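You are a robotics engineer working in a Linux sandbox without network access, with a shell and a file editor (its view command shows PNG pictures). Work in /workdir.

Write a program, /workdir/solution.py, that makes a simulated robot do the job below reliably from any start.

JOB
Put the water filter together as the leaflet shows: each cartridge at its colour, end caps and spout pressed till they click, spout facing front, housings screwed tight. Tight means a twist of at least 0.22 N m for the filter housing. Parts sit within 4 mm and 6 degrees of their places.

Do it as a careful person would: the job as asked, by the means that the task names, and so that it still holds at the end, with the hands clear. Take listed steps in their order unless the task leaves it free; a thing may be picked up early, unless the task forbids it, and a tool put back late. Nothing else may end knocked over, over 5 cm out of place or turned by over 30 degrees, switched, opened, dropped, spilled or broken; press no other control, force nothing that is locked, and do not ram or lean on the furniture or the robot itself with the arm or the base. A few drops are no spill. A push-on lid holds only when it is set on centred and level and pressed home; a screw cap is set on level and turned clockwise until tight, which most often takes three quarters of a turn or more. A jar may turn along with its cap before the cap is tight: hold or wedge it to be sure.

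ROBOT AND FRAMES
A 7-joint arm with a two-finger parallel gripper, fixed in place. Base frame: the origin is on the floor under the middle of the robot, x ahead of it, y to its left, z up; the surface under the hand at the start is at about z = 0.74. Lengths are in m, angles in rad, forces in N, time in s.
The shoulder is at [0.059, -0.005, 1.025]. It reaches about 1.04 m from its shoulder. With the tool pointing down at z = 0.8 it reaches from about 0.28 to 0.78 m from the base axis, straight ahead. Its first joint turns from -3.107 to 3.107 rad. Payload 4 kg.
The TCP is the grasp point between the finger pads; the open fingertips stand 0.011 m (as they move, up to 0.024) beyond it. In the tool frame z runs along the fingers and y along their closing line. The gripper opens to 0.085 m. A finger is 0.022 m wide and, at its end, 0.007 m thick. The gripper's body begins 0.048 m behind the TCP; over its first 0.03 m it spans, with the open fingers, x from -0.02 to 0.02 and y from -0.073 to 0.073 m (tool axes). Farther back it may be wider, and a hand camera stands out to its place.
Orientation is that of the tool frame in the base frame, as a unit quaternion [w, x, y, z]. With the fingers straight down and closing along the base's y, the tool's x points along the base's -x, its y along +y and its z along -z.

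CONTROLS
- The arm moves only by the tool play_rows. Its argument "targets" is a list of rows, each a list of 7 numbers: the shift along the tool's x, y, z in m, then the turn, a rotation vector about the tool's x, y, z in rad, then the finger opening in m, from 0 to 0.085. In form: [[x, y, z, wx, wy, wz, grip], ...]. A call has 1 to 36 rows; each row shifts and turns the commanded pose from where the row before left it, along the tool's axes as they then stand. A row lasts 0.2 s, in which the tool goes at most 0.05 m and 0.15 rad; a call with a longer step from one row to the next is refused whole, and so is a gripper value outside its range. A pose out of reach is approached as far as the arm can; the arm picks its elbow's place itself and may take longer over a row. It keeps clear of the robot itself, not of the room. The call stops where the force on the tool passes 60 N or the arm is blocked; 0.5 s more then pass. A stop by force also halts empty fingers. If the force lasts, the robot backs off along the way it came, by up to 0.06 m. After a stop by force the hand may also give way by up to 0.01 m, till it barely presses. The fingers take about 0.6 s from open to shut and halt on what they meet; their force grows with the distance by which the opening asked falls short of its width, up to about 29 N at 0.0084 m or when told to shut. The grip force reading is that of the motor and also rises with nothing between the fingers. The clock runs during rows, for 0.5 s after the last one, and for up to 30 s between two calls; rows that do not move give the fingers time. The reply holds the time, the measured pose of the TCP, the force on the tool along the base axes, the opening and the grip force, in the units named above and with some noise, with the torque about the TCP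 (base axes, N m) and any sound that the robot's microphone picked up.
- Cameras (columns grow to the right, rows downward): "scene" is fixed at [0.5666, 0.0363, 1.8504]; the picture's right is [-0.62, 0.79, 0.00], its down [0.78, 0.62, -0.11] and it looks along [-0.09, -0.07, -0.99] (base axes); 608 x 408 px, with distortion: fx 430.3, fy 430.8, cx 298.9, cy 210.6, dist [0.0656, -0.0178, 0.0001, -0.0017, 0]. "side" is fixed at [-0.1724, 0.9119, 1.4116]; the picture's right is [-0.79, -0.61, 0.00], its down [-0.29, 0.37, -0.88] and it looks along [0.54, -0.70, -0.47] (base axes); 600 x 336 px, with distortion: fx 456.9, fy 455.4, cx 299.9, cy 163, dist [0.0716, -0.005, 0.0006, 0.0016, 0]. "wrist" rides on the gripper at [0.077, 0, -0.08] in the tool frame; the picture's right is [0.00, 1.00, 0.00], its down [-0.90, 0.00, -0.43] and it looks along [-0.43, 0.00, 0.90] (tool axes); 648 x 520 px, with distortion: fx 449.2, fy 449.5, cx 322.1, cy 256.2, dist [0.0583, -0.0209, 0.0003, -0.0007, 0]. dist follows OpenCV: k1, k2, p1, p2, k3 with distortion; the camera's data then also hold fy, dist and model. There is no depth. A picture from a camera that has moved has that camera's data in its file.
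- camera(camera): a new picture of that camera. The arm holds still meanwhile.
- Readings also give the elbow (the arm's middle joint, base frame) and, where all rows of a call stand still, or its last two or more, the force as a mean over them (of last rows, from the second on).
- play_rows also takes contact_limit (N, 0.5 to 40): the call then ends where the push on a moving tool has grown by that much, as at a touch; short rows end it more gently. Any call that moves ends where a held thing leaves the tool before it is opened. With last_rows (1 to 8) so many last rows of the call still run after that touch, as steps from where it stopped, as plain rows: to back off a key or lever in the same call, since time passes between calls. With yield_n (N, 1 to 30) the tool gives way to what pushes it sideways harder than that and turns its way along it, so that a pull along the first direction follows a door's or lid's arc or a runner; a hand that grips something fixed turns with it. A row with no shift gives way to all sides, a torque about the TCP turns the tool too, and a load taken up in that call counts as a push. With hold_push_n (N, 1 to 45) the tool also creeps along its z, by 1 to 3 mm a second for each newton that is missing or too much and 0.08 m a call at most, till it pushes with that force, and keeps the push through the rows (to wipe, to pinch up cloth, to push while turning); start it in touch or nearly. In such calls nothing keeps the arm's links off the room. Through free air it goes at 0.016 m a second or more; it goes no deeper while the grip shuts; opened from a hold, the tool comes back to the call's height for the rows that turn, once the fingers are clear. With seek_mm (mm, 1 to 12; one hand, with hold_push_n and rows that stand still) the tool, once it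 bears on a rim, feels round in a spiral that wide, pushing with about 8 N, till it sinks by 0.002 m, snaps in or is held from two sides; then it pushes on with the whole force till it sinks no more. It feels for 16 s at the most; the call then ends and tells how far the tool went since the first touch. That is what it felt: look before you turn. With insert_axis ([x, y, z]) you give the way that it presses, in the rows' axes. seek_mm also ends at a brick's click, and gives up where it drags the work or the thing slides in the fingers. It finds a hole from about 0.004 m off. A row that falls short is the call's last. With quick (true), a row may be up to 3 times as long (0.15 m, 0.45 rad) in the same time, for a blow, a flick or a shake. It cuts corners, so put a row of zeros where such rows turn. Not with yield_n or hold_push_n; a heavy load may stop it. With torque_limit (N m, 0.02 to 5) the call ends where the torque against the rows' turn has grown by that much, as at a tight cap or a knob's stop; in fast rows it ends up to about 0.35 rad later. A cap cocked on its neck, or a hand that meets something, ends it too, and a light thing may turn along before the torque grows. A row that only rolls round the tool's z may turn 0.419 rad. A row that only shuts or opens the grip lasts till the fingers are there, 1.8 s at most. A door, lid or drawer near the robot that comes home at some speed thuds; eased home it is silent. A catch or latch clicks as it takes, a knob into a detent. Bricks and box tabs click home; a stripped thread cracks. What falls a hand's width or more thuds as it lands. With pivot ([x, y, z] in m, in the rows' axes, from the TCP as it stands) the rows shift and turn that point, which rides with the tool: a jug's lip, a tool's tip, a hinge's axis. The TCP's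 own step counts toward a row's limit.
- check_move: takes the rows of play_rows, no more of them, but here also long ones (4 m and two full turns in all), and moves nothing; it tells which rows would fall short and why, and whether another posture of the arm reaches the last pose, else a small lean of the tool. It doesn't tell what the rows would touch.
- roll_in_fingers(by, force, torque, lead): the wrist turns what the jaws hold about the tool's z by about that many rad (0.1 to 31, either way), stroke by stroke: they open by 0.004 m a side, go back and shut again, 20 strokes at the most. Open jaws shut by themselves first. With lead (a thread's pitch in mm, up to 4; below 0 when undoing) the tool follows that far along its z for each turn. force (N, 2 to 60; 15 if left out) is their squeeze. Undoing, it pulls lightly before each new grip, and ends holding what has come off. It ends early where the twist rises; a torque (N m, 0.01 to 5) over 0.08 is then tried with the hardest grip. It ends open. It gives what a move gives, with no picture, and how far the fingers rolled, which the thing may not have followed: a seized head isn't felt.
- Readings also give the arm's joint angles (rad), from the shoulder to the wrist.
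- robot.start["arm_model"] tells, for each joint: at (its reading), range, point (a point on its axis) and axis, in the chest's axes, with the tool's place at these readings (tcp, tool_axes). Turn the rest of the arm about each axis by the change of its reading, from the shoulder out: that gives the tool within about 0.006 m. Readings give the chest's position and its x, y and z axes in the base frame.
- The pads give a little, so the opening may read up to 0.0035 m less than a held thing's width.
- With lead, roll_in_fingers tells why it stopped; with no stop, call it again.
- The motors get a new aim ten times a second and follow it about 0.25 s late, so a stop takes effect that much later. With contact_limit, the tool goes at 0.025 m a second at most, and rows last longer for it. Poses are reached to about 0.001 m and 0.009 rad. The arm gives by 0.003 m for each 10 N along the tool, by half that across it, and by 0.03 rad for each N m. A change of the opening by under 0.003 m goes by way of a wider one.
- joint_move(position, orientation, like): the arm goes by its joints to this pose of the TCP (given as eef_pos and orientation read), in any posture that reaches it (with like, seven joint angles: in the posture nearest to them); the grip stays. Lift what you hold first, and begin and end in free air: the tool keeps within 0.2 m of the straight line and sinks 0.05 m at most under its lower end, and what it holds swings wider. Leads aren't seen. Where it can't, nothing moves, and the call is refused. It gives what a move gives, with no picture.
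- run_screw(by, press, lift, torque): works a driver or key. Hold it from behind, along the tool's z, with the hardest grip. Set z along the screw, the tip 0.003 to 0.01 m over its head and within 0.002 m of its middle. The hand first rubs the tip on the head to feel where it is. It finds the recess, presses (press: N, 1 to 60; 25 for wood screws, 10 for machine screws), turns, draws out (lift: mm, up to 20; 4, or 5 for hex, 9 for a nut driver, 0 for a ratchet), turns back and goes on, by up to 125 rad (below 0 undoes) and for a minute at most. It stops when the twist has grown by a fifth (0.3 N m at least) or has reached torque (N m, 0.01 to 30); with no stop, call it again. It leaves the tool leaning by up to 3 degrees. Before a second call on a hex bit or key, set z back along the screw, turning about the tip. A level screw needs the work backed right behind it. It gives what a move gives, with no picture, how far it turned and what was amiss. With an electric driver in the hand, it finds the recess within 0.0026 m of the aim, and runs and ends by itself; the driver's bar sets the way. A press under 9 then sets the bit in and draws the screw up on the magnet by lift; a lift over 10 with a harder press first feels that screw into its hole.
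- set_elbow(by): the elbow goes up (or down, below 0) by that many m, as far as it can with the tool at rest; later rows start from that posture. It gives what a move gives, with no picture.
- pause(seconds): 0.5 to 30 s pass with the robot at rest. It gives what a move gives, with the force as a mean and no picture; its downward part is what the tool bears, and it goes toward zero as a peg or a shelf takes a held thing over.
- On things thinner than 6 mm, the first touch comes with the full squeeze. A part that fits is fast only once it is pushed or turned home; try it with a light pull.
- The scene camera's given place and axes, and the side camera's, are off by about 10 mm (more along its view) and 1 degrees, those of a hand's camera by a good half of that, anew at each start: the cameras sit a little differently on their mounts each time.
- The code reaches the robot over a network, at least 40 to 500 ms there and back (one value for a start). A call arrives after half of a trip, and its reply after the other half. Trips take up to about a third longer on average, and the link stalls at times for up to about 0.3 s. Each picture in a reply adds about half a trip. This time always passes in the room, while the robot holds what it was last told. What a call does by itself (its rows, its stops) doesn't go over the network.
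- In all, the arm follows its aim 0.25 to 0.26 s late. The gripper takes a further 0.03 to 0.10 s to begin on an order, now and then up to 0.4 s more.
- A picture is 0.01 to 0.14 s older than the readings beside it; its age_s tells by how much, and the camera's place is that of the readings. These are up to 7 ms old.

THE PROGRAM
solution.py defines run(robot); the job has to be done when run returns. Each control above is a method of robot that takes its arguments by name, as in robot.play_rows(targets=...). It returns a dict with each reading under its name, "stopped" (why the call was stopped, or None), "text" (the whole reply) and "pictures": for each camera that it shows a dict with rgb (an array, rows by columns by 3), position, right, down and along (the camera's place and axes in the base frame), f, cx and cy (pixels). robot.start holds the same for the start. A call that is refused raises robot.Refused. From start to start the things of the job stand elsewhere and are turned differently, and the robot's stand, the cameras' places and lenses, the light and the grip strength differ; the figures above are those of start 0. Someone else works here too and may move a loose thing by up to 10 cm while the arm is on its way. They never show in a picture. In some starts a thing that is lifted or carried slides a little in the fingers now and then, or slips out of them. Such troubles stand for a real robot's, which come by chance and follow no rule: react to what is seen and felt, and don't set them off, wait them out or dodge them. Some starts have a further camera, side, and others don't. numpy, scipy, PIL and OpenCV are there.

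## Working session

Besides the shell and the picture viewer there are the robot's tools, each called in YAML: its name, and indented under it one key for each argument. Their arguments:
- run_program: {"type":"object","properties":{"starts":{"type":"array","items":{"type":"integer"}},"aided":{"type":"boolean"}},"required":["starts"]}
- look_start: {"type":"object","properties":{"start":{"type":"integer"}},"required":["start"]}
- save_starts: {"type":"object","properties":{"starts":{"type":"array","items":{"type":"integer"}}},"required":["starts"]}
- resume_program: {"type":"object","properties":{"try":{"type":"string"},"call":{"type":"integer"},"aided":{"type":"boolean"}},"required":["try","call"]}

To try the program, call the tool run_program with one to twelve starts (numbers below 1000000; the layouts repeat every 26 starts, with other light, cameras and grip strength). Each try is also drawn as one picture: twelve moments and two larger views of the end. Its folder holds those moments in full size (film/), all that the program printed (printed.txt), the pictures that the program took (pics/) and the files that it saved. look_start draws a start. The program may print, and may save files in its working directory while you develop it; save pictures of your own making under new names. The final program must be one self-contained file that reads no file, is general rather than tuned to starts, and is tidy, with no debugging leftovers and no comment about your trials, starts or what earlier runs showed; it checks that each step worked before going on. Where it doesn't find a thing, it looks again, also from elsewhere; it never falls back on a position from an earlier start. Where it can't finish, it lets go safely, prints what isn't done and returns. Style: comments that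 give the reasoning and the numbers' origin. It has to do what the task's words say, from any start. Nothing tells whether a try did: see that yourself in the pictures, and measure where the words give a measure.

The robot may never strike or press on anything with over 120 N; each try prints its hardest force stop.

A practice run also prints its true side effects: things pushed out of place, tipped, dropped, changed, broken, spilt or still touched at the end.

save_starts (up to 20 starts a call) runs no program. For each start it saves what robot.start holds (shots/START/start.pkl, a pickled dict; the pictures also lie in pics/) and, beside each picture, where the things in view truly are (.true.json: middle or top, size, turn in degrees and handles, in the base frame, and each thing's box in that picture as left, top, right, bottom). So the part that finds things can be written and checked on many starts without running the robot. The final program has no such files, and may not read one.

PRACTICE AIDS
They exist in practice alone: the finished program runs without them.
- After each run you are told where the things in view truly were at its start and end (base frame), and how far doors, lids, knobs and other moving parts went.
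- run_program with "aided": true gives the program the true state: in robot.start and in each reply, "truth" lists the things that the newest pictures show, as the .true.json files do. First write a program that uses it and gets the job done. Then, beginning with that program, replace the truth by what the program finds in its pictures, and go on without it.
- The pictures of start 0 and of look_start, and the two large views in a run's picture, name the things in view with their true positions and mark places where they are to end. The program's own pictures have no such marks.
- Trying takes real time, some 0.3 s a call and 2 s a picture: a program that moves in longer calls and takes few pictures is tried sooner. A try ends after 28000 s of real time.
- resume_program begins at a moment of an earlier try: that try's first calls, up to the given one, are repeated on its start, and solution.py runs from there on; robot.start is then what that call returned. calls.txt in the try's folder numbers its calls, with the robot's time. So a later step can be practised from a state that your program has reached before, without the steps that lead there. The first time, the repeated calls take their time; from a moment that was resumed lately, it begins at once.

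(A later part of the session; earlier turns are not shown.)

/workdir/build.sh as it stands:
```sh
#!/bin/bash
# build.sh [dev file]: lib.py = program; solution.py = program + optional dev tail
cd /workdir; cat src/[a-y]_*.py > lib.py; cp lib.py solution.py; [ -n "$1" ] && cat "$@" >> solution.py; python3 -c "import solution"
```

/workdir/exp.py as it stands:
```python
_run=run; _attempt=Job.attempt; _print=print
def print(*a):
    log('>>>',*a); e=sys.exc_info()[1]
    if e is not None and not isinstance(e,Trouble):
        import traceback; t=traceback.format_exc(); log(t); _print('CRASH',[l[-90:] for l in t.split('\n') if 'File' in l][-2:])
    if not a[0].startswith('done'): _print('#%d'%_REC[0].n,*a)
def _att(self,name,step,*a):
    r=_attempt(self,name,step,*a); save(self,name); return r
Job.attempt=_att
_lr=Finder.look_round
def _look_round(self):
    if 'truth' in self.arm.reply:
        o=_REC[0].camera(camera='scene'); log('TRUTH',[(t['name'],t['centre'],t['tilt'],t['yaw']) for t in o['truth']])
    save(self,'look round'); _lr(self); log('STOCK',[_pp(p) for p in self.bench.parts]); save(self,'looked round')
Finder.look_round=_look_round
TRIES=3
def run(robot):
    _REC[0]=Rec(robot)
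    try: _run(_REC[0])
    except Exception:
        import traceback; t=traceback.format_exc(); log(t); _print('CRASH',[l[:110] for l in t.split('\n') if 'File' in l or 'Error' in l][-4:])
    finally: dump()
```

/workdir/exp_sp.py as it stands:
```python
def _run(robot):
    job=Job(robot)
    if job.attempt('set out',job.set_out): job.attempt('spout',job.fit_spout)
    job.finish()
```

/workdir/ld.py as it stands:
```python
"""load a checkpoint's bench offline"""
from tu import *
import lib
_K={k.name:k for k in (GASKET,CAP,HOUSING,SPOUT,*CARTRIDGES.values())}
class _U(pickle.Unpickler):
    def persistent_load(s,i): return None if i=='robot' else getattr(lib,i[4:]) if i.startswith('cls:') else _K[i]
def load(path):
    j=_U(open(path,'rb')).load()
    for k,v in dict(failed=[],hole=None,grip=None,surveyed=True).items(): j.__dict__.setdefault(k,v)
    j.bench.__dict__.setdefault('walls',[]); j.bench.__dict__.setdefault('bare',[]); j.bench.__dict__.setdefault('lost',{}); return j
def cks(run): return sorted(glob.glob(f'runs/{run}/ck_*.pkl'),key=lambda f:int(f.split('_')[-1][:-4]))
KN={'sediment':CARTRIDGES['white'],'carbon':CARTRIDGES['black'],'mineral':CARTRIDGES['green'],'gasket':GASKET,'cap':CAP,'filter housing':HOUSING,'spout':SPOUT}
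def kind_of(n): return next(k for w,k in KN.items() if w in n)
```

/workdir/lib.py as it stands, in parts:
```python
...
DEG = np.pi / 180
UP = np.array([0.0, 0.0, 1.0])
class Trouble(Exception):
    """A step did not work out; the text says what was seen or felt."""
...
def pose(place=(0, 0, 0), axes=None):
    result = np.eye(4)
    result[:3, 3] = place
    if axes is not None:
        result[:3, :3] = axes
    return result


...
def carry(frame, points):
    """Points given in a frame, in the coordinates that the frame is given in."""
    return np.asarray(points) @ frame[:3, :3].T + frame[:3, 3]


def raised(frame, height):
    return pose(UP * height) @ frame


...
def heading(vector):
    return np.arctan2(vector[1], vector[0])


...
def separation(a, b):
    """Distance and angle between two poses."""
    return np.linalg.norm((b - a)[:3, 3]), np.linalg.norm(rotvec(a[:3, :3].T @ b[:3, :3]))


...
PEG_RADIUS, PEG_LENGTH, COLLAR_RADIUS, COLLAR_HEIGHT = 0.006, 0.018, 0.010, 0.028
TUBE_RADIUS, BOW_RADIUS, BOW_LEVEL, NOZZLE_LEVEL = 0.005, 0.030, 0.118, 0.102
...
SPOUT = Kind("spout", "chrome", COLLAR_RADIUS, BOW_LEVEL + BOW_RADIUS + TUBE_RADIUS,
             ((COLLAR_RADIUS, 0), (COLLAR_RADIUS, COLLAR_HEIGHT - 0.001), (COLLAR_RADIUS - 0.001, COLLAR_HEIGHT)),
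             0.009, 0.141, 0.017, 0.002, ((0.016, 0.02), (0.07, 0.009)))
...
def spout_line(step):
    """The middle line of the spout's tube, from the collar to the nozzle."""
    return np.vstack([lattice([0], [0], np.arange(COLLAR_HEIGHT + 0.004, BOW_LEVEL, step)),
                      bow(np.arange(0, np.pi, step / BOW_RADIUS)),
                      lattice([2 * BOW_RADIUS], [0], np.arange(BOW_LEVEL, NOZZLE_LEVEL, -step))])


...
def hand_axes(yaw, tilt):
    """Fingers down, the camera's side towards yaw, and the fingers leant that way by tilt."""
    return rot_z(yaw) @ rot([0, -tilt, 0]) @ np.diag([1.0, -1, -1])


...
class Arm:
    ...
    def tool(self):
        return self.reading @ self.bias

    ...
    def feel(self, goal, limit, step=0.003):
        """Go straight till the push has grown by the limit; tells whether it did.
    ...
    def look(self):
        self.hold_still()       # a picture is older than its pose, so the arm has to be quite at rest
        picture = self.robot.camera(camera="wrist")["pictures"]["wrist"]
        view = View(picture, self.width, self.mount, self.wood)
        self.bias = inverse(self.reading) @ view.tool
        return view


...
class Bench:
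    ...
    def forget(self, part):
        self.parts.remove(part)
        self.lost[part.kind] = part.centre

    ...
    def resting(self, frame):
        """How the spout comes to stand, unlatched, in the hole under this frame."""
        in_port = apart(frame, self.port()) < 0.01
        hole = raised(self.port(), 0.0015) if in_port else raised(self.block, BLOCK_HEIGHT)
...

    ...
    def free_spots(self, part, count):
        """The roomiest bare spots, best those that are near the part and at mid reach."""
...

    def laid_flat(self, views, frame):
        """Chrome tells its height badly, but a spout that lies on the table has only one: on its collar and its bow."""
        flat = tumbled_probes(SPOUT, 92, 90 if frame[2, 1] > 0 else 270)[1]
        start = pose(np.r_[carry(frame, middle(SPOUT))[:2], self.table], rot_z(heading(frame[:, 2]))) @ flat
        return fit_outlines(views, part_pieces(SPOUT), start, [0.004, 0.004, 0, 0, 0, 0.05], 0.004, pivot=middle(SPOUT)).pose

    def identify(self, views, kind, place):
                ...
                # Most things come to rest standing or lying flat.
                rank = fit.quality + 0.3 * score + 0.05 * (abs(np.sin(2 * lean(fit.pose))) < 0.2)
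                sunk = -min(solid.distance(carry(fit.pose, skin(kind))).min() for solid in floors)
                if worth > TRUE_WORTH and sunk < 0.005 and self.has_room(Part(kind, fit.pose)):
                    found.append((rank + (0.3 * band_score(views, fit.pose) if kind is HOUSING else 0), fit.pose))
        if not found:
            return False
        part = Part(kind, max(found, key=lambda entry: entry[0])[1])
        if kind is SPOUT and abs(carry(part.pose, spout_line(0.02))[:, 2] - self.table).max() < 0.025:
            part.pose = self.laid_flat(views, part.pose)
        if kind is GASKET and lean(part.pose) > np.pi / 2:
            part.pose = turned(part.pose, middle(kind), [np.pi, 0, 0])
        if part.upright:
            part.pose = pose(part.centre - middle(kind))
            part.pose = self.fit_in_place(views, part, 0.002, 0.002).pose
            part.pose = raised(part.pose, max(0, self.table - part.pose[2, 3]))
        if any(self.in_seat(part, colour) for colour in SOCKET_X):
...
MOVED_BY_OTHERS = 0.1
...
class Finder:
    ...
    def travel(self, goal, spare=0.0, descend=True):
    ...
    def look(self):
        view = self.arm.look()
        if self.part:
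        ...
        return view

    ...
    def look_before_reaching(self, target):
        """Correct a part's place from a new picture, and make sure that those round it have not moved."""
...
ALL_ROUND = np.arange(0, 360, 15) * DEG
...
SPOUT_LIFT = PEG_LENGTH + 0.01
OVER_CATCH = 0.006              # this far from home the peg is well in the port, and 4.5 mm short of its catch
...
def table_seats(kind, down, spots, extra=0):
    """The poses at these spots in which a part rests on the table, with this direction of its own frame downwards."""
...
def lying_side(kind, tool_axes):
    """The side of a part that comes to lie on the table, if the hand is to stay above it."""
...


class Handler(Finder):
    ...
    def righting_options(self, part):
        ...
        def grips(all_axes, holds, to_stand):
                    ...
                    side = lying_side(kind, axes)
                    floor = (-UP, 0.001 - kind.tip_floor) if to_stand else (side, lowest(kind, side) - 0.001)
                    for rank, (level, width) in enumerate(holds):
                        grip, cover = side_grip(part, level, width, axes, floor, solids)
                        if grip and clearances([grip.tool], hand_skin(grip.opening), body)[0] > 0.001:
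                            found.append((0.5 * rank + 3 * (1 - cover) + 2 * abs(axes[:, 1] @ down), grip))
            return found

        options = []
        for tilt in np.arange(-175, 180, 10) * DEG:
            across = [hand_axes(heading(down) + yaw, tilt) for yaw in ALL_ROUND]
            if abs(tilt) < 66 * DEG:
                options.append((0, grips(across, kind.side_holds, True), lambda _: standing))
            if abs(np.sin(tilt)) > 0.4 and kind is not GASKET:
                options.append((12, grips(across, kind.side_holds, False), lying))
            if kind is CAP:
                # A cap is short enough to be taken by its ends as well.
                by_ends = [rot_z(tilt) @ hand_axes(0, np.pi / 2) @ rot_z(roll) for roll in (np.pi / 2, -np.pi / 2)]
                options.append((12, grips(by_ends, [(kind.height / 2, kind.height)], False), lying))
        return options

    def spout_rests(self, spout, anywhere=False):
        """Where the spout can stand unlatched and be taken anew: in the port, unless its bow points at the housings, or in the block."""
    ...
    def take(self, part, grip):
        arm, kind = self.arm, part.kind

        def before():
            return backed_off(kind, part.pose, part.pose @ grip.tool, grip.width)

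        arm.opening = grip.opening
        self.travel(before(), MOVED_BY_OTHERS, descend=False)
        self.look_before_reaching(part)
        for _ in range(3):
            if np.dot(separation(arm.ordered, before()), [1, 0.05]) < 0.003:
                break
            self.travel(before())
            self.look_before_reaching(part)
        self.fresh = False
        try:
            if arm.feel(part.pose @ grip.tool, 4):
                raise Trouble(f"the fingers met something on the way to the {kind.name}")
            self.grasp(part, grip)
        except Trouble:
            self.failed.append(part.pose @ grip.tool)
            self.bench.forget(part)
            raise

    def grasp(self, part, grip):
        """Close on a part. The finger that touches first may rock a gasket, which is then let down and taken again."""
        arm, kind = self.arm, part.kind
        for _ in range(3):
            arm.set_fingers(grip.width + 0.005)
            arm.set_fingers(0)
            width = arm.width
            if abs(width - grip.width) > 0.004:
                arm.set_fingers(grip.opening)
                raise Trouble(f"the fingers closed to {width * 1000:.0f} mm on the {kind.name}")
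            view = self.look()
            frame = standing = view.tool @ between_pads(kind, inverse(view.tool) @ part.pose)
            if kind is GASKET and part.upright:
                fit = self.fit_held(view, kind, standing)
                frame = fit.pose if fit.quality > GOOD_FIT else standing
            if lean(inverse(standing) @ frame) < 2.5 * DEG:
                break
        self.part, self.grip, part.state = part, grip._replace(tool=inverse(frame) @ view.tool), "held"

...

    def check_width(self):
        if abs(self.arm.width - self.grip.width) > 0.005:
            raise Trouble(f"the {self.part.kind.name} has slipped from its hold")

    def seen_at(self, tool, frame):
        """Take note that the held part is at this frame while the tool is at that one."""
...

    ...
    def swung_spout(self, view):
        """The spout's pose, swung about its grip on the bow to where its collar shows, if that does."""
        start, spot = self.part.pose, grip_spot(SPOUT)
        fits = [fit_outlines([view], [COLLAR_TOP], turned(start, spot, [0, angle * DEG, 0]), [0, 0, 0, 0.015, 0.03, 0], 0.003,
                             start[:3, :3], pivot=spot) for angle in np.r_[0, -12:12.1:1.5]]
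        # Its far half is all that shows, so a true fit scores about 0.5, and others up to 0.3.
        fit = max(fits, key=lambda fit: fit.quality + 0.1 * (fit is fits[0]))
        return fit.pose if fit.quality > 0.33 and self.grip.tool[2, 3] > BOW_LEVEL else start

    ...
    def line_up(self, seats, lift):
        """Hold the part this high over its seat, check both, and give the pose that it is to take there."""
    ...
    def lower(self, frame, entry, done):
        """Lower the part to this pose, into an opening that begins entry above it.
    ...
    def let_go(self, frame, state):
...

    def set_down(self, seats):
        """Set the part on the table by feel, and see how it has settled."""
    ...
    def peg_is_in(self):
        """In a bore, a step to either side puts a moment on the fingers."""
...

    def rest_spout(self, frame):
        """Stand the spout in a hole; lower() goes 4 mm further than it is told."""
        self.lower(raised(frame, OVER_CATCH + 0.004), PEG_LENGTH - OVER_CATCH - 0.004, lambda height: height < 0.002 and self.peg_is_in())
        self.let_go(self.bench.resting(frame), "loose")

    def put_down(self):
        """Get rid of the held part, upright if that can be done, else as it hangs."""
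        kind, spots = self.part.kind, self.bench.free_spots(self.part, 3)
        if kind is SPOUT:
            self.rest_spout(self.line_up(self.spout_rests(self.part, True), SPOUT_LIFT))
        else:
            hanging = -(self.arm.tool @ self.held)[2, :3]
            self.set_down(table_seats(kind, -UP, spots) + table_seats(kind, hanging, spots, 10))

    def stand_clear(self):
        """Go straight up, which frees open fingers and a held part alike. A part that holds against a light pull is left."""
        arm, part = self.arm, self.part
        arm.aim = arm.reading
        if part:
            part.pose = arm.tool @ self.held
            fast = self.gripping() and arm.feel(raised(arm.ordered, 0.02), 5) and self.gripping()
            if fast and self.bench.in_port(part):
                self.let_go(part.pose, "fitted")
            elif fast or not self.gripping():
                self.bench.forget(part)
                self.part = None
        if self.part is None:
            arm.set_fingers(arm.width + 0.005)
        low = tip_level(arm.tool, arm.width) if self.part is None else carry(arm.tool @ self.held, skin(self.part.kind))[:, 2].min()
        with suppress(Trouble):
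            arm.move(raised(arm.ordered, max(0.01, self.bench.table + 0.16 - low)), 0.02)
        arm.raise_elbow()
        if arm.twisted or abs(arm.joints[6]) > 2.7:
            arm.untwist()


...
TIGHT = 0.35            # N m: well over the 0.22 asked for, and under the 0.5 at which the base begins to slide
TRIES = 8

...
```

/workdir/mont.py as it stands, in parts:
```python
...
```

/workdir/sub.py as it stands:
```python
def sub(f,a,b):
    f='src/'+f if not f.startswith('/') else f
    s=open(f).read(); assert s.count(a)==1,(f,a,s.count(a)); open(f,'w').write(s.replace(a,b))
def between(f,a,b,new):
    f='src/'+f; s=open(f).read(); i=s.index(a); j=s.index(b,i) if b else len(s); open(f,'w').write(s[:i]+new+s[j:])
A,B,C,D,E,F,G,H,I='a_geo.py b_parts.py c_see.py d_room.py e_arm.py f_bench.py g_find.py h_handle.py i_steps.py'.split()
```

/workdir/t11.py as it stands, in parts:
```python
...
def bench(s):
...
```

View /workdir/v/a.png

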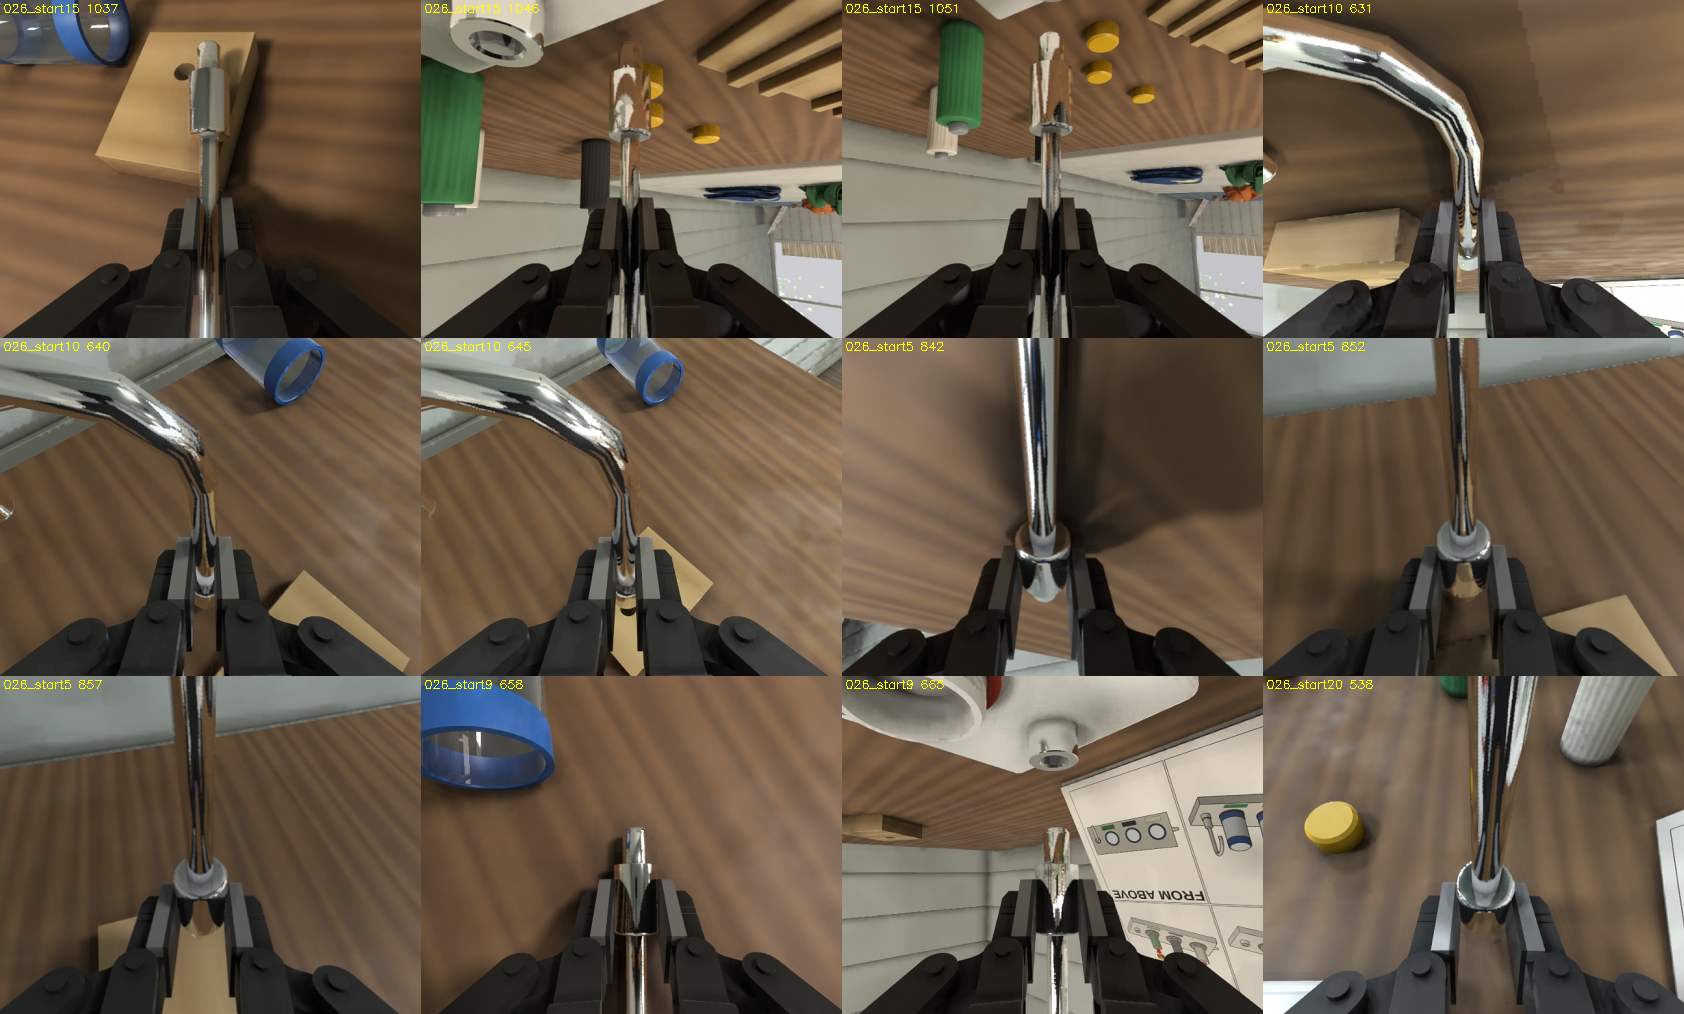

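```bash
cd /workdir; cat > e2.py <<'EOF'
from sub import *
sub(H,'''        options = []
        for tilt in np.arange(-175, 180, 10) * DEG:
            across = [hand_axes(heading(down) + yaw, tilt) for yaw in ALL_ROUND]
            if abs(tilt) < 66 * DEG:
                options.append((0, grips(across, kind.side_holds, True), lambda _: standing))
''','''        # The spout's peg is known well enough to meet a hole only if it lay flat and is held by the collar.
        sure_holds = kind.side_holds[:int(self.bench.lies_flat(part.pose))] if kind is SPOUT else kind.side_holds
        options = []
        for tilt in np.arange(-175, 180, 10) * DEG:
            across = [hand_axes(heading(down) + yaw, tilt) for yaw in ALL_ROUND]
            if abs(tilt) < 66 * DEG:
                options.append((0, grips(across, sure_holds, True), lambda _: standing))
''')
sub(F,'''    def laid_flat(self, views, frame):''','''    def lies_flat(self, spout_frame):
        return abs(carry(spout_frame, spout_line(0.02))[:, 2] - self.table).max() < 0.025

    def laid_flat(self, views, frame):''')
sub(F,'''abs(carry(part.pose, spout_line(0.02))[:, 2] - self.table).max() < 0.025:''','''self.lies_flat(part.pose):''')
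between(H,'''        arm.opening = grip.opening
        self.travel(before(), MOVED''','''    def grasp(self''','''        self.failed.append(part.pose @ grip.tool)       # until it has worked
        arm.opening = grip.opening
        self.travel(before(), MOVED_BY_OTHERS, descend=False)
        self.look_before_reaching(part)
        for _ in range(3):
            if np.dot(separation(arm.ordered, before()), [1, 0.05]) < 0.003:
                break
            self.travel(before())
            self.look_before_reaching(part)
        self.fresh = False
        try:
            if arm.feel(part.pose @ grip.tool, 4):
                raise Trouble(f"the fingers met something on the way to the {kind.name}")
            self.grasp(part, grip)
        except Trouble:
            self.bench.forget(part)
            raise
        self.failed.pop()

''')
sub(H,'''    def check_width(self):''','''    def by_bow(self):
        return self.part.kind is SPOUT and self.grip.tool[2, 3] > BOW_LEVEL

    def check_width(self):''')
sub(H,'''        view = self.look()
        seen = self.swung_spout(view)
        self.seen_at(view.tool, raised(seen, self.part.pose[2, 3] - seen[2, 3]))
''','''        if self.by_bow():
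            view = self.look()
            seen = self.swung_spout(view)
            self.seen_at(view.tool, raised(seen, self.part.pose[2, 3] - seen[2, 3]))
''')
sub(H,'''fit.quality > 0.33 and self.grip.tool[2, 3] > BOW_LEVEL else start''','''fit.quality > 0.33 else start''')
between(H,'''    def rest_spout(self''','''    def stand_clear''','''    def rest_spout(self, frame):
        """Stand the spout in a hole; lower() goes 4 mm further than it is told. Held by its bow, it may swing past the hole."""
        def is_in(height):
            return height < 0.002 and self.peg_is_in() if self.by_bow() else height < 0.003

        self.lower(raised(frame, OVER_CATCH + 0.004), PEG_LENGTH - OVER_CATCH - 0.004, is_in)
        self.let_go(self.bench.resting(frame), "loose")

    def put_down(self):
        """Get rid of the held part, upright if that can be done, else as it hangs."""
        kind, spots = self.part.kind, self.bench.free_spots(self.part, 3)
        if self.by_bow():
            self.rest_spout(self.line_up(self.spout_rests(self.part, True), SPOUT_LIFT))
        elif kind is SPOUT:
            self.set_down(table_seats(kind, lying_side(kind, self.grip.tool[:3, :3]), spots))
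        else:
            hanging = -(self.arm.tool @ self.held)[2, :3]
            self.set_down(table_seats(kind, -UP, spots) + table_seats(kind, hanging, spots, 10))

''')
sub(I,'TRIES = 8','TRIES = 12')
EOF
python3 e2.py; ./build.sh; time python3 ti.py 026 housing
```

```text
026_start10 #358 housing c=[469.0, -22.0, 768.0] L90 roll-90 err=[-0.0, 0.0, 0.0] trueL=90
026_start10 #391 housing c=[382.0, -459.0, 795.0] L0 roll0 err=[-128.0, -345.0, -0.0] trueL=0
026_start10 #474 housing NOT FOUND; true ('filter housing', [0.365, -0.532, 0.768], 90, 172.0)
026_start10 #486 housing c=[365.0, -533.0, 768.0] L90 roll-90 err=[0.0, -1.0, -0.0] trueL=90
026_start15 #361 housing c=[544.0, 37.0, 837.0] L0 roll0 err=[-0.0, 1.0, -0.0] trueL=0
026_start15 #370 housing c=[544.0, 36.0, 837.0] L0 roll0 err=[-0.0, 0.0, -0.0] trueL=0
026_start15 #381 housing c=[544.0, 37.0, 837.0] L0 roll0 err=[-0.0, 1.0, 0.0] trueL=0
026_start15 #390 housing c=[544.0, 36.0, 837.0] L0 roll0 err=[-0.0, 0.0, -0.0] trueL=0
026_start15 #423 housing c=[544.0, 37.0, 837.0] L0 roll0 err=[-0.0, 1.0, -0.0] trueL=0
026_start15 #509 housing c=[419.0, -429.0, 795.0] L0 roll0 err=[-97.0, -200.0, -0.0] trueL=0
026_start15 #532 housing c=[419.0, -428.0, 795.0] L0 roll0 err=[-0.0, 1.0, -0.0] trueL=0
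026_start15 #543 housing c=[419.0, -429.0, 795.0] L0 roll0 err=[0.0, 0.0, 0.0] trueL=0
026_start15 #577 housing c=[544.0, 37.0, 837.0] L0 roll0 err=[-0.0, 1.0, -0.0] trueL=0
026_start15 #663 housing c=[454.0, -394.0, 795.0] L0 roll0 err=[35.0, 35.0, -0.0] trueL=0
026_start15 #685 housing c=[454.0, -394.0, 795.0] L0 roll0 err=[1.0, 1.0, -0.0] trueL=0
026_start15 #697 housing c=[454.0, -394.0, 795.0] L0 roll0 err=[1.0, 1.0, -0.0] trueL=0
026_start15 #733 housing c=[544.0, 37.0, 837.0] L0 roll0 err=[-0.0, 1.0, -0.0] trueL=0
026_start15 #769 housing c=[464.0, -380.0, 795.0] L0 roll0 err=[0.0, 0.0, -0.0] trueL=0
026_start15 #781 housing c=[464.0, -380.0, 795.0] L0 roll0 err=[0.0, 0.0, 0.0] trueL=0
026_start15 #817 housing c=[544.0, 36.0, 837.0] L0 roll0 err=[-0.0, 0.0, -0.0] trueL=0
026_start15 #890 housing c=[620.0, -146.0, 795.0] L0 roll0 err=[-0.0, 1.0, -0.0] trueL=0
026_start15 #899 housing c=[544.0, 37.0, 837.0] L0 roll0 err=[1.0, 1.0, -0.0] trueL=0
026_start15 #934 housing c=[646.0, -90.0, 768.0] L90 roll-90 err=[0.0, 1.0, -0.0] trueL=90
026_start15 #968 housing c=[675.0, -162.0, 768.0] L90 roll-90 err=[0.0, 1.0, 0.0] trueL=90
026_start20 #276 housing c=[484.0, -357.0, 795.0] L0 roll0 err=[-0.0, -0.0, -0.0] trueL=0
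026_start20 #375 housing c=[654.0, -312.0, 795.0] L0 roll0 err=[-0.0, -1.0, -0.0] trueL=0
026_start5 #473 housing c=[429.0, -190.0, 795.0] L0 roll0 err=[-1.0, 0.0, -0.0] trueL=0
026_start5 #505 housing c=[429.0, -189.0, 795.0] L0 roll0 err=[-0.0, 1.0, -0.0] trueL=0
026_start5 #571 housing c=[421.0, -305.0, 795.0] L0 roll0 err=[-1.0, 1.0, -0.0] trueL=0
026_start5 #642 housing c=[689.0, -317.0, 768.0] L90 roll-90 err=[-1.0, 1.0, 0.0] trueL=90
026_start5 #672 housing c=[418.0, -428.0, 768.0] L90 roll-90 err=[-272.0, -110.0, 0.0] trueL=90
026_start5 #702 housing c=[312.0, -360.0, 795.0] L0 roll0 err=[-378.0, -42.0, 27.0] trueL=90
026_start9 #301 housing c=[506.0, -360.0, 768.0] L90 roll-90 err=[-0.0, 0.0, 0.0] trueL=90
026_start9 #310 housing c=[593.0, -381.0, 795.0] L0 roll0 err=[-0.0, 0.0, -0.0] trueL=0
026_start9 #340 housing c=[567.0, -236.0, 768.0] L90 roll-90 err=[61.0, 124.0, 0.0] trueL=90
026_start9 #370 housing c=[453.0, -276.0, 795.0] L0 roll0 err=[-53.0, 84.0, 27.0] trueL=90
026_start9 #436 housing c=[561.0, -426.0, 768.0] L90 roll-90 err=[-0.0, 1.0, -0.0] trueL=90
026_start9 #460 housing c=[561.0, -426.0, 768.0] L90 roll-90 err=[-0.0, 1.0, -0.0] trueL=90
026_start9 #484 housing c=[561.0, -426.0, 768.0] L90 roll-90 err=[-0.0, 1.0, -0.0] trueL=90
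026_start9 #508 housing c=[561.0, -426.0, 768.0] L90 roll-90 err=[-0.0, 1.0, 0.0] trueL=90
026_start9 #532 housing c=[561.0, -426.0, 768.0] L90 roll-90 err=[-0.0, 1.0, -0.0] trueL=90
026_start9 #556 housing c=[561.0, -426.0, 768.0] L90 roll-90 err=[-0.0, 1.0, 0.0] trueL=90
real	1m10.005s
user	2m15.860s
sys	0m1.242s
```

```bash
cd /workdir; sed -i 's/^SEED=0/SEED=1/' exp_drop.py; sed -i 's/^TRIES=3/TRIES=4/' exp.py; ./build.sh dev.py exp.py exp_drop.py exp_sp.py; python3 -c "import solution"
```

```text
(no output)
```

run_program:
  starts: [5,10,15,20,1,8,13,17,21,24]
  aided: true

```text
start 5: the program ran to its end; ended at 208 s after 106 calls; force stops 0; side effects: none; picture: runs/027_start5/film.png
truly, at the start (base frame, m): water filter base middle [0.479, -0.006, 0.763], turned 150.0 degrees; housing gasket middle [0.451, 0.404, 0.758], turned -102.0 degrees; sediment cartridge middle [0.711, 0.24, 0.786], turned -102.0 degrees; housing gasket middle [0.434, 0.321, 0.758], turned -102.0 degrees; carbon cartridge middle [0.789, 0.421, 0.786], turned -91.0 degrees; housing gasket middle [0.417, 0.238, 0.758], turned -102.0 degrees; mineral cartridge middle [0.551, 0.169, 0.786], turned -71.0 degrees; cartridge end cap middle [0.649, 0.411, 0.747], turned -53.0 degrees; filter housing middle [0.426, -0.199, 0.795], turned -60.0 degrees; cartridge end cap middle [0.653, 0.329, 0.747], turned -29.0 degrees; filter housing middle [0.419, -0.312, 0.795], turned 32.0 degrees; cartridge end cap middle [0.542, 0.266, 0.747], turned -66.0 degrees; filter housing middle [0.698, -0.234, 0.795], turned -83.0 degrees; filter spout middle [0.608, -0.42, 0.831], turned -91.0 degrees; gasket rest middle [0.434, 0.321, 0.748], turned -102.0 degrees
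truly, at the end (base frame, m): water filter base middle [0.479, -0.006, 0.763], turned 150.0 degrees; housing gasket middle [0.451, 0.404, 0.758], turned -102.0 degrees; sediment cartridge middle [0.711, 0.24, 0.786], turned -102.0 degrees; housing gasket middle [0.434, 0.321, 0.758], turned -102.0 degrees; carbon cartridge middle [0.789, 0.421, 0.786], turned -91.0 degrees; housing gasket middle [0.417, 0.238, 0.758], turned -102.0 degrees; mineral cartridge middle [0.551, 0.169, 0.786], turned -71.0 degrees; cartridge end cap middle [0.649, 0.411, 0.747], turned -53.0 degrees; filter housing middle [0.426, -0.199, 0.795], turned -60.0 degrees; cartridge end cap middle [0.653, 0.329, 0.747], turned -29.0 degrees; filter housing middle [0.419, -0.312, 0.795], turned 32.0 degrees; cartridge end cap middle [0.542, 0.266, 0.747], turned -66.0 degrees; filter housing middle [0.698, -0.234, 0.795], turned -83.0 degrees; filter spout middle [0.569, -0.154, 0.767], turned 49.0 degrees
#78 spout: the hand can't get at the spout
#90 spout: the hand can't get at the spout
#102 spout: the hand can't get at the spout

start 10: the program ran to its end; ended at 346 s after 188 calls; force stops 0; side effects: none; picture: runs/027_start10/film.png
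truly, at the start (base frame, m): water filter base middle [0.448, 0.158, 0.763], turned -143.0 degrees; housing gasket middle [0.497, 0.556, 0.758], turned -96.0 degrees; sediment cartridge middle [0.698, 0.315, 0.786], turned -34.0 degrees; housing gasket middle [0.488, 0.472, 0.758], turned -96.0 degrees; carbon cartridge middle [0.722, 0.485, 0.786], turned -78.0 degrees; housing gasket middle [0.478, 0.387, 0.758], turned -96.0 degrees; mineral cartridge middle [0.77, 0.315, 0.786], turned -71.0 degrees; cartridge end cap middle [0.655, 0.459, 0.747], turned -105.0 degrees; filter housing middle [0.403, -0.09, 0.795], turned -86.0 degrees; cartridge end cap middle [0.583, 0.428, 0.747], turned -119.0 degrees; filter housing middle [0.51, -0.115, 0.795], turned -61.0 degrees; cartridge end cap middle [0.617, 0.374, 0.747], turned -67.0 degrees; filter housing middle [0.666, -0.046, 0.795], turned -106.0 degrees; filter spout middle [0.532, -0.319, 0.831], turned -85.0 degrees; gasket rest middle [0.488, 0.472, 0.748], turned -96.0 degrees
truly, at the end (base frame, m): water filter base middle [0.447, 0.158, 0.763], turned -144.0 degrees; housing gasket middle [0.497, 0.556, 0.758], turned -96.0 degrees; sediment cartridge middle [0.698, 0.315, 0.786], turned -34.0 degrees; housing gasket middle [0.488, 0.472, 0.758], turned -96.0 degrees; carbon cartridge middle [0.722, 0.485, 0.786], turned -78.0 degrees; housing gasket middle [0.478, 0.387, 0.758], turned -96.0 degrees; mineral cartridge middle [0.77, 0.315, 0.786], turned -71.0 degrees; cartridge end cap middle [0.655, 0.459, 0.747], turned -105.0 degrees; filter housing middle [0.402, -0.076, 0.795], turned -83.0 degrees; cartridge end cap middle [0.583, 0.428, 0.747], turned -119.0 degrees; filter housing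 middle [0.549, -0.084, 0.795], turned -61.0 degrees; cartridge end cap middle [0.617, 0.374, 0.747], turned -67.0 degrees; filter housing middle [0.666, -0.046, 0.795], turned -106.0 degrees; filter spout middle [0.317, 0.096, 0.854], turned -143.0 degrees

start 15: the program ran to its end; ended at 208 s after 120 calls; force stops 0; side effects: none; picture: runs/027_start15/film.png
truly, at the start (base frame, m): water filter base middle [0.549, 0.136, 0.763], turned 87.0 degrees; housing gasket middle [0.409, 0.553, 0.758], turned -63.0 degrees; sediment cartridge middle [0.796, 0.393, 0.786], turned 162.0 degrees; housing gasket middle [0.447, 0.477, 0.758], turned -63.0 degrees; carbon cartridge middle [0.717, 0.513, 0.786], turned -72.0 degrees; housing gasket middle [0.486, 0.402, 0.758], turned -63.0 degrees; mineral cartridge middle [0.679, 0.322, 0.786], turned -60.0 degrees; cartridge end cap middle [0.581, 0.531, 0.747], turned -94.0 degrees; filter housing middle [0.439, -0.116, 0.795], turned -64.0 degrees; cartridge end cap middle [0.603, 0.445, 0.747], turned -60.0 degrees; filter housing middle [0.516, -0.23, 0.795], turned -87.0 degrees; cartridge end cap middle [0.574, 0.387, 0.747], turned -57.0 degrees; filter housing middle [0.619, -0.146, 0.795], turned -83.0 degrees; filter spout middle [0.608, -0.282, 0.831], turned -93.0 degrees; gasket rest middle [0.447, 0.477, 0.748], turned -63.0 degrees
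truly, at the end (base frame, m): water filter base middle [0.549, 0.136, 0.763], turned 87.0 degrees; housing gasket middle [0.409, 0.553, 0.758], turned -63.0 degrees; sediment cartridge middle [0.796, 0.393, 0.786], turned 162.0 degrees; housing gasket middle [0.447, 0.477, 0.758], turned -63.0 degrees; carbon cartridge middle [0.717, 0.513, 0.786], turned -72.0 degrees; housing gasket middle [0.486, 0.402, 0.758], turned -63.0 degrees; mineral cartridge middle [0.679, 0.322, 0.786], turned -60.0 degrees; cartridge end cap middle [0.581, 0.531, 0.747], turned -94.0 degrees; filter housing middle [0.439, -0.116, 0.795], turned -64.0 degrees; cartridge end cap middle [0.603, 0.445, 0.747], turned -60.0 degrees; filter housing middle [0.516, -0.23, 0.795], turned -87.0 degrees; cartridge end cap middle [0.574, 0.387, 0.747], turned -57.0 degrees; filter housing middle [0.619, -0.146, 0.795], turned -83.0 degrees; filter spout middle [0.551, -0.272, 0.765], turned -95.0 degrees
#90 spout: the hand can't get at the spout
#104 spout: the hand can't get at the spout
#116 spout: the hand can't get at the spout

start 20: the program ran to its end; ended at 212 s after 121 calls; force stops 0; side effects: none; picture: runs/027_start20/film.png
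truly, at the start (base frame, m): water filter base middle [0.522, -0.054, 0.763], turned -1.0 degrees; housing gasket middle [0.454, 0.3, 0.758], turned -96.0 degrees; sediment cartridge middle [0.789, 0.152, 0.786], turned -78.0 degrees; housing gasket middle [0.445, 0.216, 0.758], turned -96.0 degrees; carbon cartridge middle [0.787, 0.345, 0.786], turned -82.0 degrees; housing gasket middle [0.436, 0.131, 0.758], turned -96.0 degrees; mineral cartridge middle [0.703, 0.225, 0.786], turned -95.0 degrees; cartridge end cap middle [0.531, 0.367, 0.747], turned 166.0 degrees; filter housing middle [0.597, -0.191, 0.795], turned -80.0 degrees; cartridge end cap middle [0.548, 0.243, 0.747], turned -79.0 degrees; filter housing middle [0.483, -0.369, 0.795], turned -115.0 degrees; cartridge end cap middle [0.631, 0.084, 0.747], turned -127.0 degrees; filter housing middle [0.653, -0.334, 0.795], turned -73.0 degrees; filter spout middle [0.54, -0.498, 0.831], turned -111.0 degrees; spout block middle [0.554, -0.503, 0.752], turned -111.0 degrees; water filter leaflet middle [0.862, -0.139, 0.873], turned -103.0 degrees
truly, at the end (base frame, m): water filter base middle [0.522, -0.054, 0.763], turned -1.0 degrees; housing gasket middle [0.454, 0.3, 0.758], turned -96.0 degrees; sediment cartridge middle [0.789, 0.152, 0.786], turned -78.0 degrees; housing gasket middle [0.445, 0.216, 0.758], turned -96.0 degrees; carbon cartridge middle [0.787, 0.345, 0.786], turned -82.0 degrees; housing gasket middle [0.436, 0.131, 0.758], turned -96.0 degrees; mineral cartridge middle [0.703, 0.225, 0.786], turned -95.0 degrees; cartridge end cap middle [0.531, 0.367, 0.747], turned 166.0 degrees; filter housing middle [0.597, -0.191, 0.795], turned -80.0 degrees; cartridge end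 cap middle [0.548, 0.243, 0.747], turned -79.0 degrees; filter housing middle [0.428, -0.338, 0.768], turned -114.0 degrees; cartridge end cap middle [0.631, 0.084, 0.747], turned -127.0 degrees; filter housing middle [0.653, -0.334, 0.795], turned -73.0 degrees; filter spout middle [0.557, -0.408, 0.748], turned -149.0 degrees
#91 spout: the hand can't get at the spout
#105 spout: the hand can't get at the spout
#117 spout: the hand can't get at the spout

start 1: the program ran to its end; ended at 355 s after 178 calls; force stops 0; side effects: none; picture: runs/027_start1/film.png
truly, at the start (base frame, m): water filter base middle [0.576, 0.058, 0.763], turned -95.0 degrees; housing gasket middle [0.44, 0.494, 0.758], turned -72.0 degrees; sediment cartridge middle [0.678, 0.361, 0.786], turned -88.0 degrees; housing gasket middle [0.466, 0.413, 0.758], turned -72.0 degrees; carbon cartridge middle [0.658, 0.513, 0.786], turned -98.0 degrees; housing gasket middle [0.493, 0.332, 0.758], turned -72.0 degrees; mineral cartridge middle [0.717, 0.287, 0.786], turned -117.0 degrees; cartridge end cap middle [0.712, 0.416, 0.747], turned -95.0 degrees; filter housing middle [0.447, -0.178, 0.795], turned -80.0 degrees; cartridge end cap middle [0.589, 0.406, 0.747], turned -104.0 degrees; filter housing middle [0.589, -0.3, 0.795], turned -71.0 degrees; cartridge end cap middle [0.601, 0.307, 0.747], turned -99.0 degrees; filter housing middle [0.561, -0.17, 0.795], turned -120.0 degrees; filter spout middle [0.707, -0.327, 0.831], turned -126.0 degrees; water filter leaflet middle [0.81, -0.012, 0.873], turned -77.0 degrees; spout block middle [0.719, -0.336, 0.752], turned -126.0 degrees
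truly, at the end (base frame, m): water filter base middle [0.576, 0.058, 0.763], turned -95.0 degrees; housing gasket middle [0.44, 0.494, 0.758], turned -72.0 degrees; sediment cartridge middle [0.678, 0.361, 0.786], turned -88.0 degrees; housing gasket middle [0.466, 0.413, 0.758], turned -72.0 degrees; carbon cartridge middle [0.658, 0.513, 0.786], turned -98.0 degrees; housing gasket middle [0.493, 0.332, 0.758], turned -72.0 degrees; mineral cartridge middle [0.717, 0.287, 0.786], turned -117.0 degrees; cartridge end cap middle [0.712, 0.416, 0.747], turned -95.0 degrees; filter housing middle [0.447, -0.178, 0.795], turned -80.0 degrees; cartridge end cap middle [0.589, 0.406, 0.747], turned -104.0 degrees; filter housing middle [0.589, -0.3, 0.795], turned -71.0 degrees; cartridge end cap middle [0.601, 0.307, 0.747], turned -99.0 degrees; filter housing middle [0.561, -0.17, 0.795], turned -120.0 degrees; filter spout middle [0.536, -0.081, 0.854], turned -95.0 degrees; water filter leaflet middle [0.81, -0.012, 0.873], turned -77.0 degrees; spout block middle [0.719, -0.336, 0.752], turned -125.0 degrees

start 8: the program ran to its end; ended at 257 s after 131 calls; force stops 0; side effects: none; picture: runs/027_start8/film.png
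truly, at the start (base frame, m): water filter base middle [0.575, 0.063, 0.763], turned -21.0 degrees; housing gasket middle [0.381, 0.439, 0.758], turned -84.0 degrees; sediment cartridge middle [0.788, 0.275, 0.786], turned -103.0 degrees; housing gasket middle [0.39, 0.355, 0.758], turned -84.0 degrees; carbon cartridge middle [0.751, 0.444, 0.786], turned -115.0 degrees; housing gasket middle [0.4, 0.27, 0.758], turned -84.0 degrees; mineral cartridge middle [0.545, 0.275, 0.786], turned 113.0 degrees; cartridge end cap middle [0.55, 0.382, 0.747], turned -82.0 degrees; filter housing middle [0.417, -0.203, 0.795], turned 81.0 degrees; cartridge end cap middle [0.655, 0.228, 0.747], turned -83.0 degrees; filter housing middle [0.535, -0.268, 0.795], turned -83.0 degrees; cartridge end cap middle [0.556, 0.22, 0.747], turned -84.0 degrees; filter housing middle [0.535, -0.137, 0.795], turned -73.0 degrees; filter spout middle [0.686, -0.415, 0.831], turned -120.0 degrees; water filter leaflet middle [0.918, -0.026, 0.873], turned -95.0 degrees; spout block middle [0.698, -0.423, 0.752], turned -120.0 degrees
truly, at the end (base frame, m): water filter base middle [0.575, 0.063, 0.763], turned -21.0 degrees; housing gasket middle [0.381, 0.439, 0.758], turned -84.0 degrees; sediment cartridge middle [0.788, 0.275, 0.786], turned -103.0 degrees; housing gasket middle [0.39, 0.355, 0.758], turned -84.0 degrees; carbon cartridge middle [0.751, 0.444, 0.786], turned -115.0 degrees; housing gasket middle [0.4, 0.27, 0.758], turned -84.0 degrees; mineral cartridge middle [0.545, 0.275, 0.786], turned 113.0 degrees; cartridge end cap middle [0.55, 0.382, 0.747], turned -82.0 degrees; filter housing middle [0.417, -0.203, 0.795], turned 81.0 degrees; cartridge end cap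 middle [0.655, 0.228, 0.747], turned -83.0 degrees; filter housing middle [0.535, -0.268, 0.795], turned -83.0 degrees; cartridge end cap middle [0.556, 0.22, 0.747], turned -84.0 degrees; filter housing middle [0.535, -0.137, 0.795], turned -73.0 degrees; filter spout middle [0.697, -0.013, 0.854], turned -21.0 degrees; water filter leaflet middle [0.918, -0.026, 0.873], turned -95.0 degrees

start 13: the program ran to its end; ended at 196 s after 114 calls; force stops 0; side effects: none; picture: runs/027_start13/film.png
truly, at the start (base frame, m): water filter base middle [0.561, 0.047, 0.763], turned -139.0 degrees; housing gasket middle [0.513, 0.457, 0.758], turned -112.0 degrees; sediment cartridge middle [0.685, 0.381, 0.786], turned -95.0 degrees; housing gasket middle [0.481, 0.379, 0.758], turned -112.0 degrees; carbon cartridge middle [0.813, 0.317, 0.786], turned -168.0 degrees; housing gasket middle [0.449, 0.3, 0.758], turned -112.0 degrees; mineral cartridge middle [0.675, 0.264, 0.786], turned -113.0 degrees; cartridge end cap middle [0.621, 0.451, 0.747], turned -117.0 degrees; filter housing middle [0.478, -0.18, 0.795], turned -96.0 degrees; cartridge end cap middle [0.622, 0.344, 0.747], turned -101.0 degrees; filter housing middle [0.467, -0.321, 0.795], turned -51.0 degrees; cartridge end cap middle [0.594, 0.236, 0.747], turned -85.0 degrees; filter housing middle [0.599, -0.269, 0.795], turned -92.0 degrees; filter spout middle [0.523, -0.428, 0.831], turned -89.0 degrees; spout block middle [0.537, -0.427, 0.752], turned -89.0 degrees
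truly, at the end (base frame, m): water filter base middle [0.561, 0.047, 0.763], turned -139.0 degrees; housing gasket middle [0.513, 0.457, 0.758], turned -112.0 degrees; sediment cartridge middle [0.685, 0.381, 0.786], turned -95.0 degrees; housing gasket middle [0.481, 0.379, 0.758], turned -112.0 degrees; carbon cartridge middle [0.813, 0.317, 0.786], turned -168.0 degrees; housing gasket middle [0.449, 0.3, 0.758], turned -112.0 degrees; mineral cartridge middle [0.675, 0.264, 0.786], turned -113.0 degrees; cartridge end cap middle [0.621, 0.451, 0.747], turned -117.0 degrees; filter housing middle [0.478, -0.18, 0.795], turned -96.0 degrees; cartridge end cap middle [0.622, 0.344, 0.747], turned -101.0 degrees; filter housing middle [0.468, -0.32, 0.795], turned -51.0 degrees; cartridge end cap middle [0.594, 0.236, 0.747], turned -85.0 degrees; filter housing middle [0.599, -0.269, 0.795], turned -92.0 degrees; filter spout middle [0.473, -0.385, 0.748], turned 178.0 degrees
#84 spout: the hand can't get at the spout
#98 spout: the hand can't get at the spout
#110 spout: the hand can't get at the spout

start 17: the program ran to its end; ended at 504 s after 248 calls; force stops 0; side effects: none; picture: runs/027_start17/film.png
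truly, at the start (base frame, m): water filter base middle [0.537, -0.005, 0.763], turned 12.0 degrees; housing gasket middle [0.499, 0.408, 0.758], turned -96.0 degrees; sediment cartridge middle [0.734, 0.217, 0.786], turned -70.0 degrees; housing gasket middle [0.49, 0.324, 0.758], turned -96.0 degrees; carbon cartridge middle [0.774, 0.399, 0.786], turned -70.0 degrees; housing gasket middle [0.48, 0.239, 0.758], turned -96.0 degrees; mineral cartridge middle [0.656, 0.168, 0.786], turned -70.0 degrees; cartridge end cap middle [0.628, 0.405, 0.747], turned -55.0 degrees; filter housing middle [0.493, -0.237, 0.795], turned -65.0 degrees; cartridge end cap middle [0.688, 0.321, 0.747], turned -71.0 degrees; filter housing middle [0.51, -0.349, 0.795], turned -74.0 degrees; cartridge end cap middle [0.582, 0.264, 0.747], turned -117.0 degrees; filter housing middle [0.678, -0.22, 0.795], turned -178.0 degrees; filter spout middle [0.783, -0.321, 0.831], turned -84.0 degrees; gasket rest middle [0.49, 0.324, 0.748], turned -96.0 degrees
truly, at the end (base frame, m): water filter base middle [0.537, -0.005, 0.763], turned 12.0 degrees; housing gasket middle [0.499, 0.408, 0.758], turned -96.0 degrees; sediment cartridge middle [0.734, 0.217, 0.786], turned -70.0 degrees; housing gasket middle [0.49, 0.324, 0.758], turned -96.0 degrees; carbon cartridge middle [0.774, 0.399, 0.786], turned -70.0 degrees; housing gasket middle [0.48, 0.239, 0.758], turned -96.0 degrees; mineral cartridge middle [0.656, 0.168, 0.786], turned -70.0 degrees; cartridge end cap middle [0.628, 0.405, 0.747], turned -55.0 degrees; filter housing middle [0.493, -0.237, 0.795], turned -65.0 degrees; cartridge end cap middle [0.688, 0.321, 0.747], turned -71.0 degrees; filter housing middle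 [0.51, -0.349, 0.795], turned -74.0 degrees; cartridge end cap middle [0.582, 0.264, 0.747], turned -117.0 degrees; filter housing middle [0.678, -0.22, 0.795], turned -178.0 degrees; filter spout middle [0.374, -0.449, 0.748], turned 45.0 degrees
#194 spout: the spout did not go in
#232 spout: the hand can't get at the spout
#244 spout: the hand can't get at the spout

start 21: the program ran to its end; ended at 343 s after 169 calls; force stops 0; side effects: none; picture: runs/027_start21/film.png
truly, at the start (base frame, m): water filter base middle [0.55, 0.071, 0.763], turned -4.0 degrees; housing gasket middle [0.468, 0.462, 0.758], turned -109.0 degrees; sediment cartridge middle [0.718, 0.278, 0.786], turned -119.0 degrees; housing gasket middle [0.44, 0.382, 0.758], turned -109.0 degrees; carbon cartridge middle [0.806, 0.489, 0.786], turned -173.0 degrees; housing gasket middle [0.412, 0.301, 0.758], turned -109.0 degrees; mineral cartridge middle [0.732, 0.204, 0.786], turned -158.0 degrees; cartridge end cap middle [0.694, 0.46, 0.747], turned 125.0 degrees; filter housing middle [0.457, -0.152, 0.795], turned -109.0 degrees; cartridge end cap middle [0.576, 0.351, 0.747], turned -123.0 degrees; filter housing middle [0.468, -0.289, 0.795], turned -107.0 degrees; cartridge end cap middle [0.652, 0.253, 0.747], turned -110.0 degrees; filter housing middle [0.634, -0.188, 0.795], turned -83.0 degrees; filter spout middle [0.777, -0.223, 0.831], turned -56.0 degrees; gasket rest middle [0.44, 0.382, 0.748], turned -109.0 degrees
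truly, at the end (base frame, m): water filter base middle [0.55, 0.071, 0.763], turned -4.0 degrees; housing gasket middle [0.468, 0.462, 0.758], turned -109.0 degrees; sediment cartridge middle [0.718, 0.278, 0.786], turned -119.0 degrees; housing gasket middle [0.44, 0.382, 0.758], turned -109.0 degrees; carbon cartridge middle [0.806, 0.489, 0.786], turned -173.0 degrees; housing gasket middle [0.412, 0.301, 0.758], turned -109.0 degrees; mineral cartridge middle [0.732, 0.204, 0.786], turned -158.0 degrees; cartridge end cap middle [0.694, 0.46, 0.747], turned 125.0 degrees; filter housing middle [0.457, -0.152, 0.795], turned -109.0 degrees; cartridge end cap middle [0.576, 0.351, 0.747], turned -123.0 degrees; filter housing middle [0.468, -0.289, 0.795], turned -107.0 degrees; cartridge end cap middle [0.652, 0.253, 0.747], turned -110.0 degrees; filter housing middle [0.629, -0.179, 0.795], turned -88.0 degrees; filter spout middle [0.69, 0.034, 0.854], turned -4.0 degrees; water filter leaflet middle [0.912, 0.149, 0.873], turned -84.0 degrees; spout block middle [0.789, -0.215, 0.752], turned -56.0 degrees
#92 spout: there is no clear way for the hand

start 24: the program ran to its end; ended at 191 s after 114 calls; force stops 0; side effects: none; picture: runs/027_start24/film.png
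truly, at the start (base frame, m): water filter base middle [0.542, 0.052, 0.763], turned -172.0 degrees; housing gasket middle [0.42, 0.53, 0.758], turned -97.0 degrees; sediment cartridge middle [0.754, 0.362, 0.786], turned 147.0 degrees; housing gasket middle [0.409, 0.446, 0.758], turned -97.0 degrees; carbon cartridge middle [0.664, 0.553, 0.786], turned -117.0 degrees; housing gasket middle [0.397, 0.362, 0.758], turned -97.0 degrees; mineral cartridge middle [0.681, 0.209, 0.786], turned 91.0 degrees; cartridge end cap middle [0.537, 0.463, 0.747], turned -70.0 degrees; filter housing middle [0.44, -0.086, 0.795], turned -68.0 degrees; cartridge end cap middle [0.652, 0.462, 0.747], turned -21.0 degrees; filter housing middle [0.419, -0.181, 0.795], turned -116.0 degrees; cartridge end cap middle [0.56, 0.379, 0.747], turned -107.0 degrees; filter housing middle [0.717, -0.161, 0.795], turned -89.0 degrees; filter spout middle [0.618, -0.34, 0.831], turned -124.0 degrees; gasket rest middle [0.409, 0.446, 0.748], turned -97.0 degrees
truly, at the end (base frame, m): water filter base middle [0.542, 0.052, 0.763], turned -172.0 degrees; housing gasket middle [0.42, 0.53, 0.758], turned -97.0 degrees; sediment cartridge middle [0.754, 0.362, 0.786], turned 147.0 degrees; housing gasket middle [0.409, 0.446, 0.758], turned -97.0 degrees; carbon cartridge middle [0.664, 0.553, 0.786], turned -117.0 degrees; housing gasket middle [0.397, 0.362, 0.758], turned -97.0 degrees; mineral cartridge middle [0.681, 0.209, 0.786], turned 91.0 degrees; cartridge end cap middle [0.537, 0.463, 0.747], turned -70.0 degrees; filter housing middle [0.437, -0.09, 0.795], turned -67.0 degrees; cartridge end cap middle [0.652, 0.462, 0.747], turned -21.0 degrees; filter housing middle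 [0.419, -0.181, 0.795], turned -116.0 degrees; cartridge end cap middle [0.56, 0.379, 0.747], turned -107.0 degrees; filter housing middle [0.717, -0.161, 0.795], turned -89.0 degrees; filter spout middle [0.442, -0.033, 0.765], turned 71.0 degrees
#82 spout: the hand can't get at the spout
#96 spout: the hand can't get at the spout
#110 spout: the hand can't get at the spout
```

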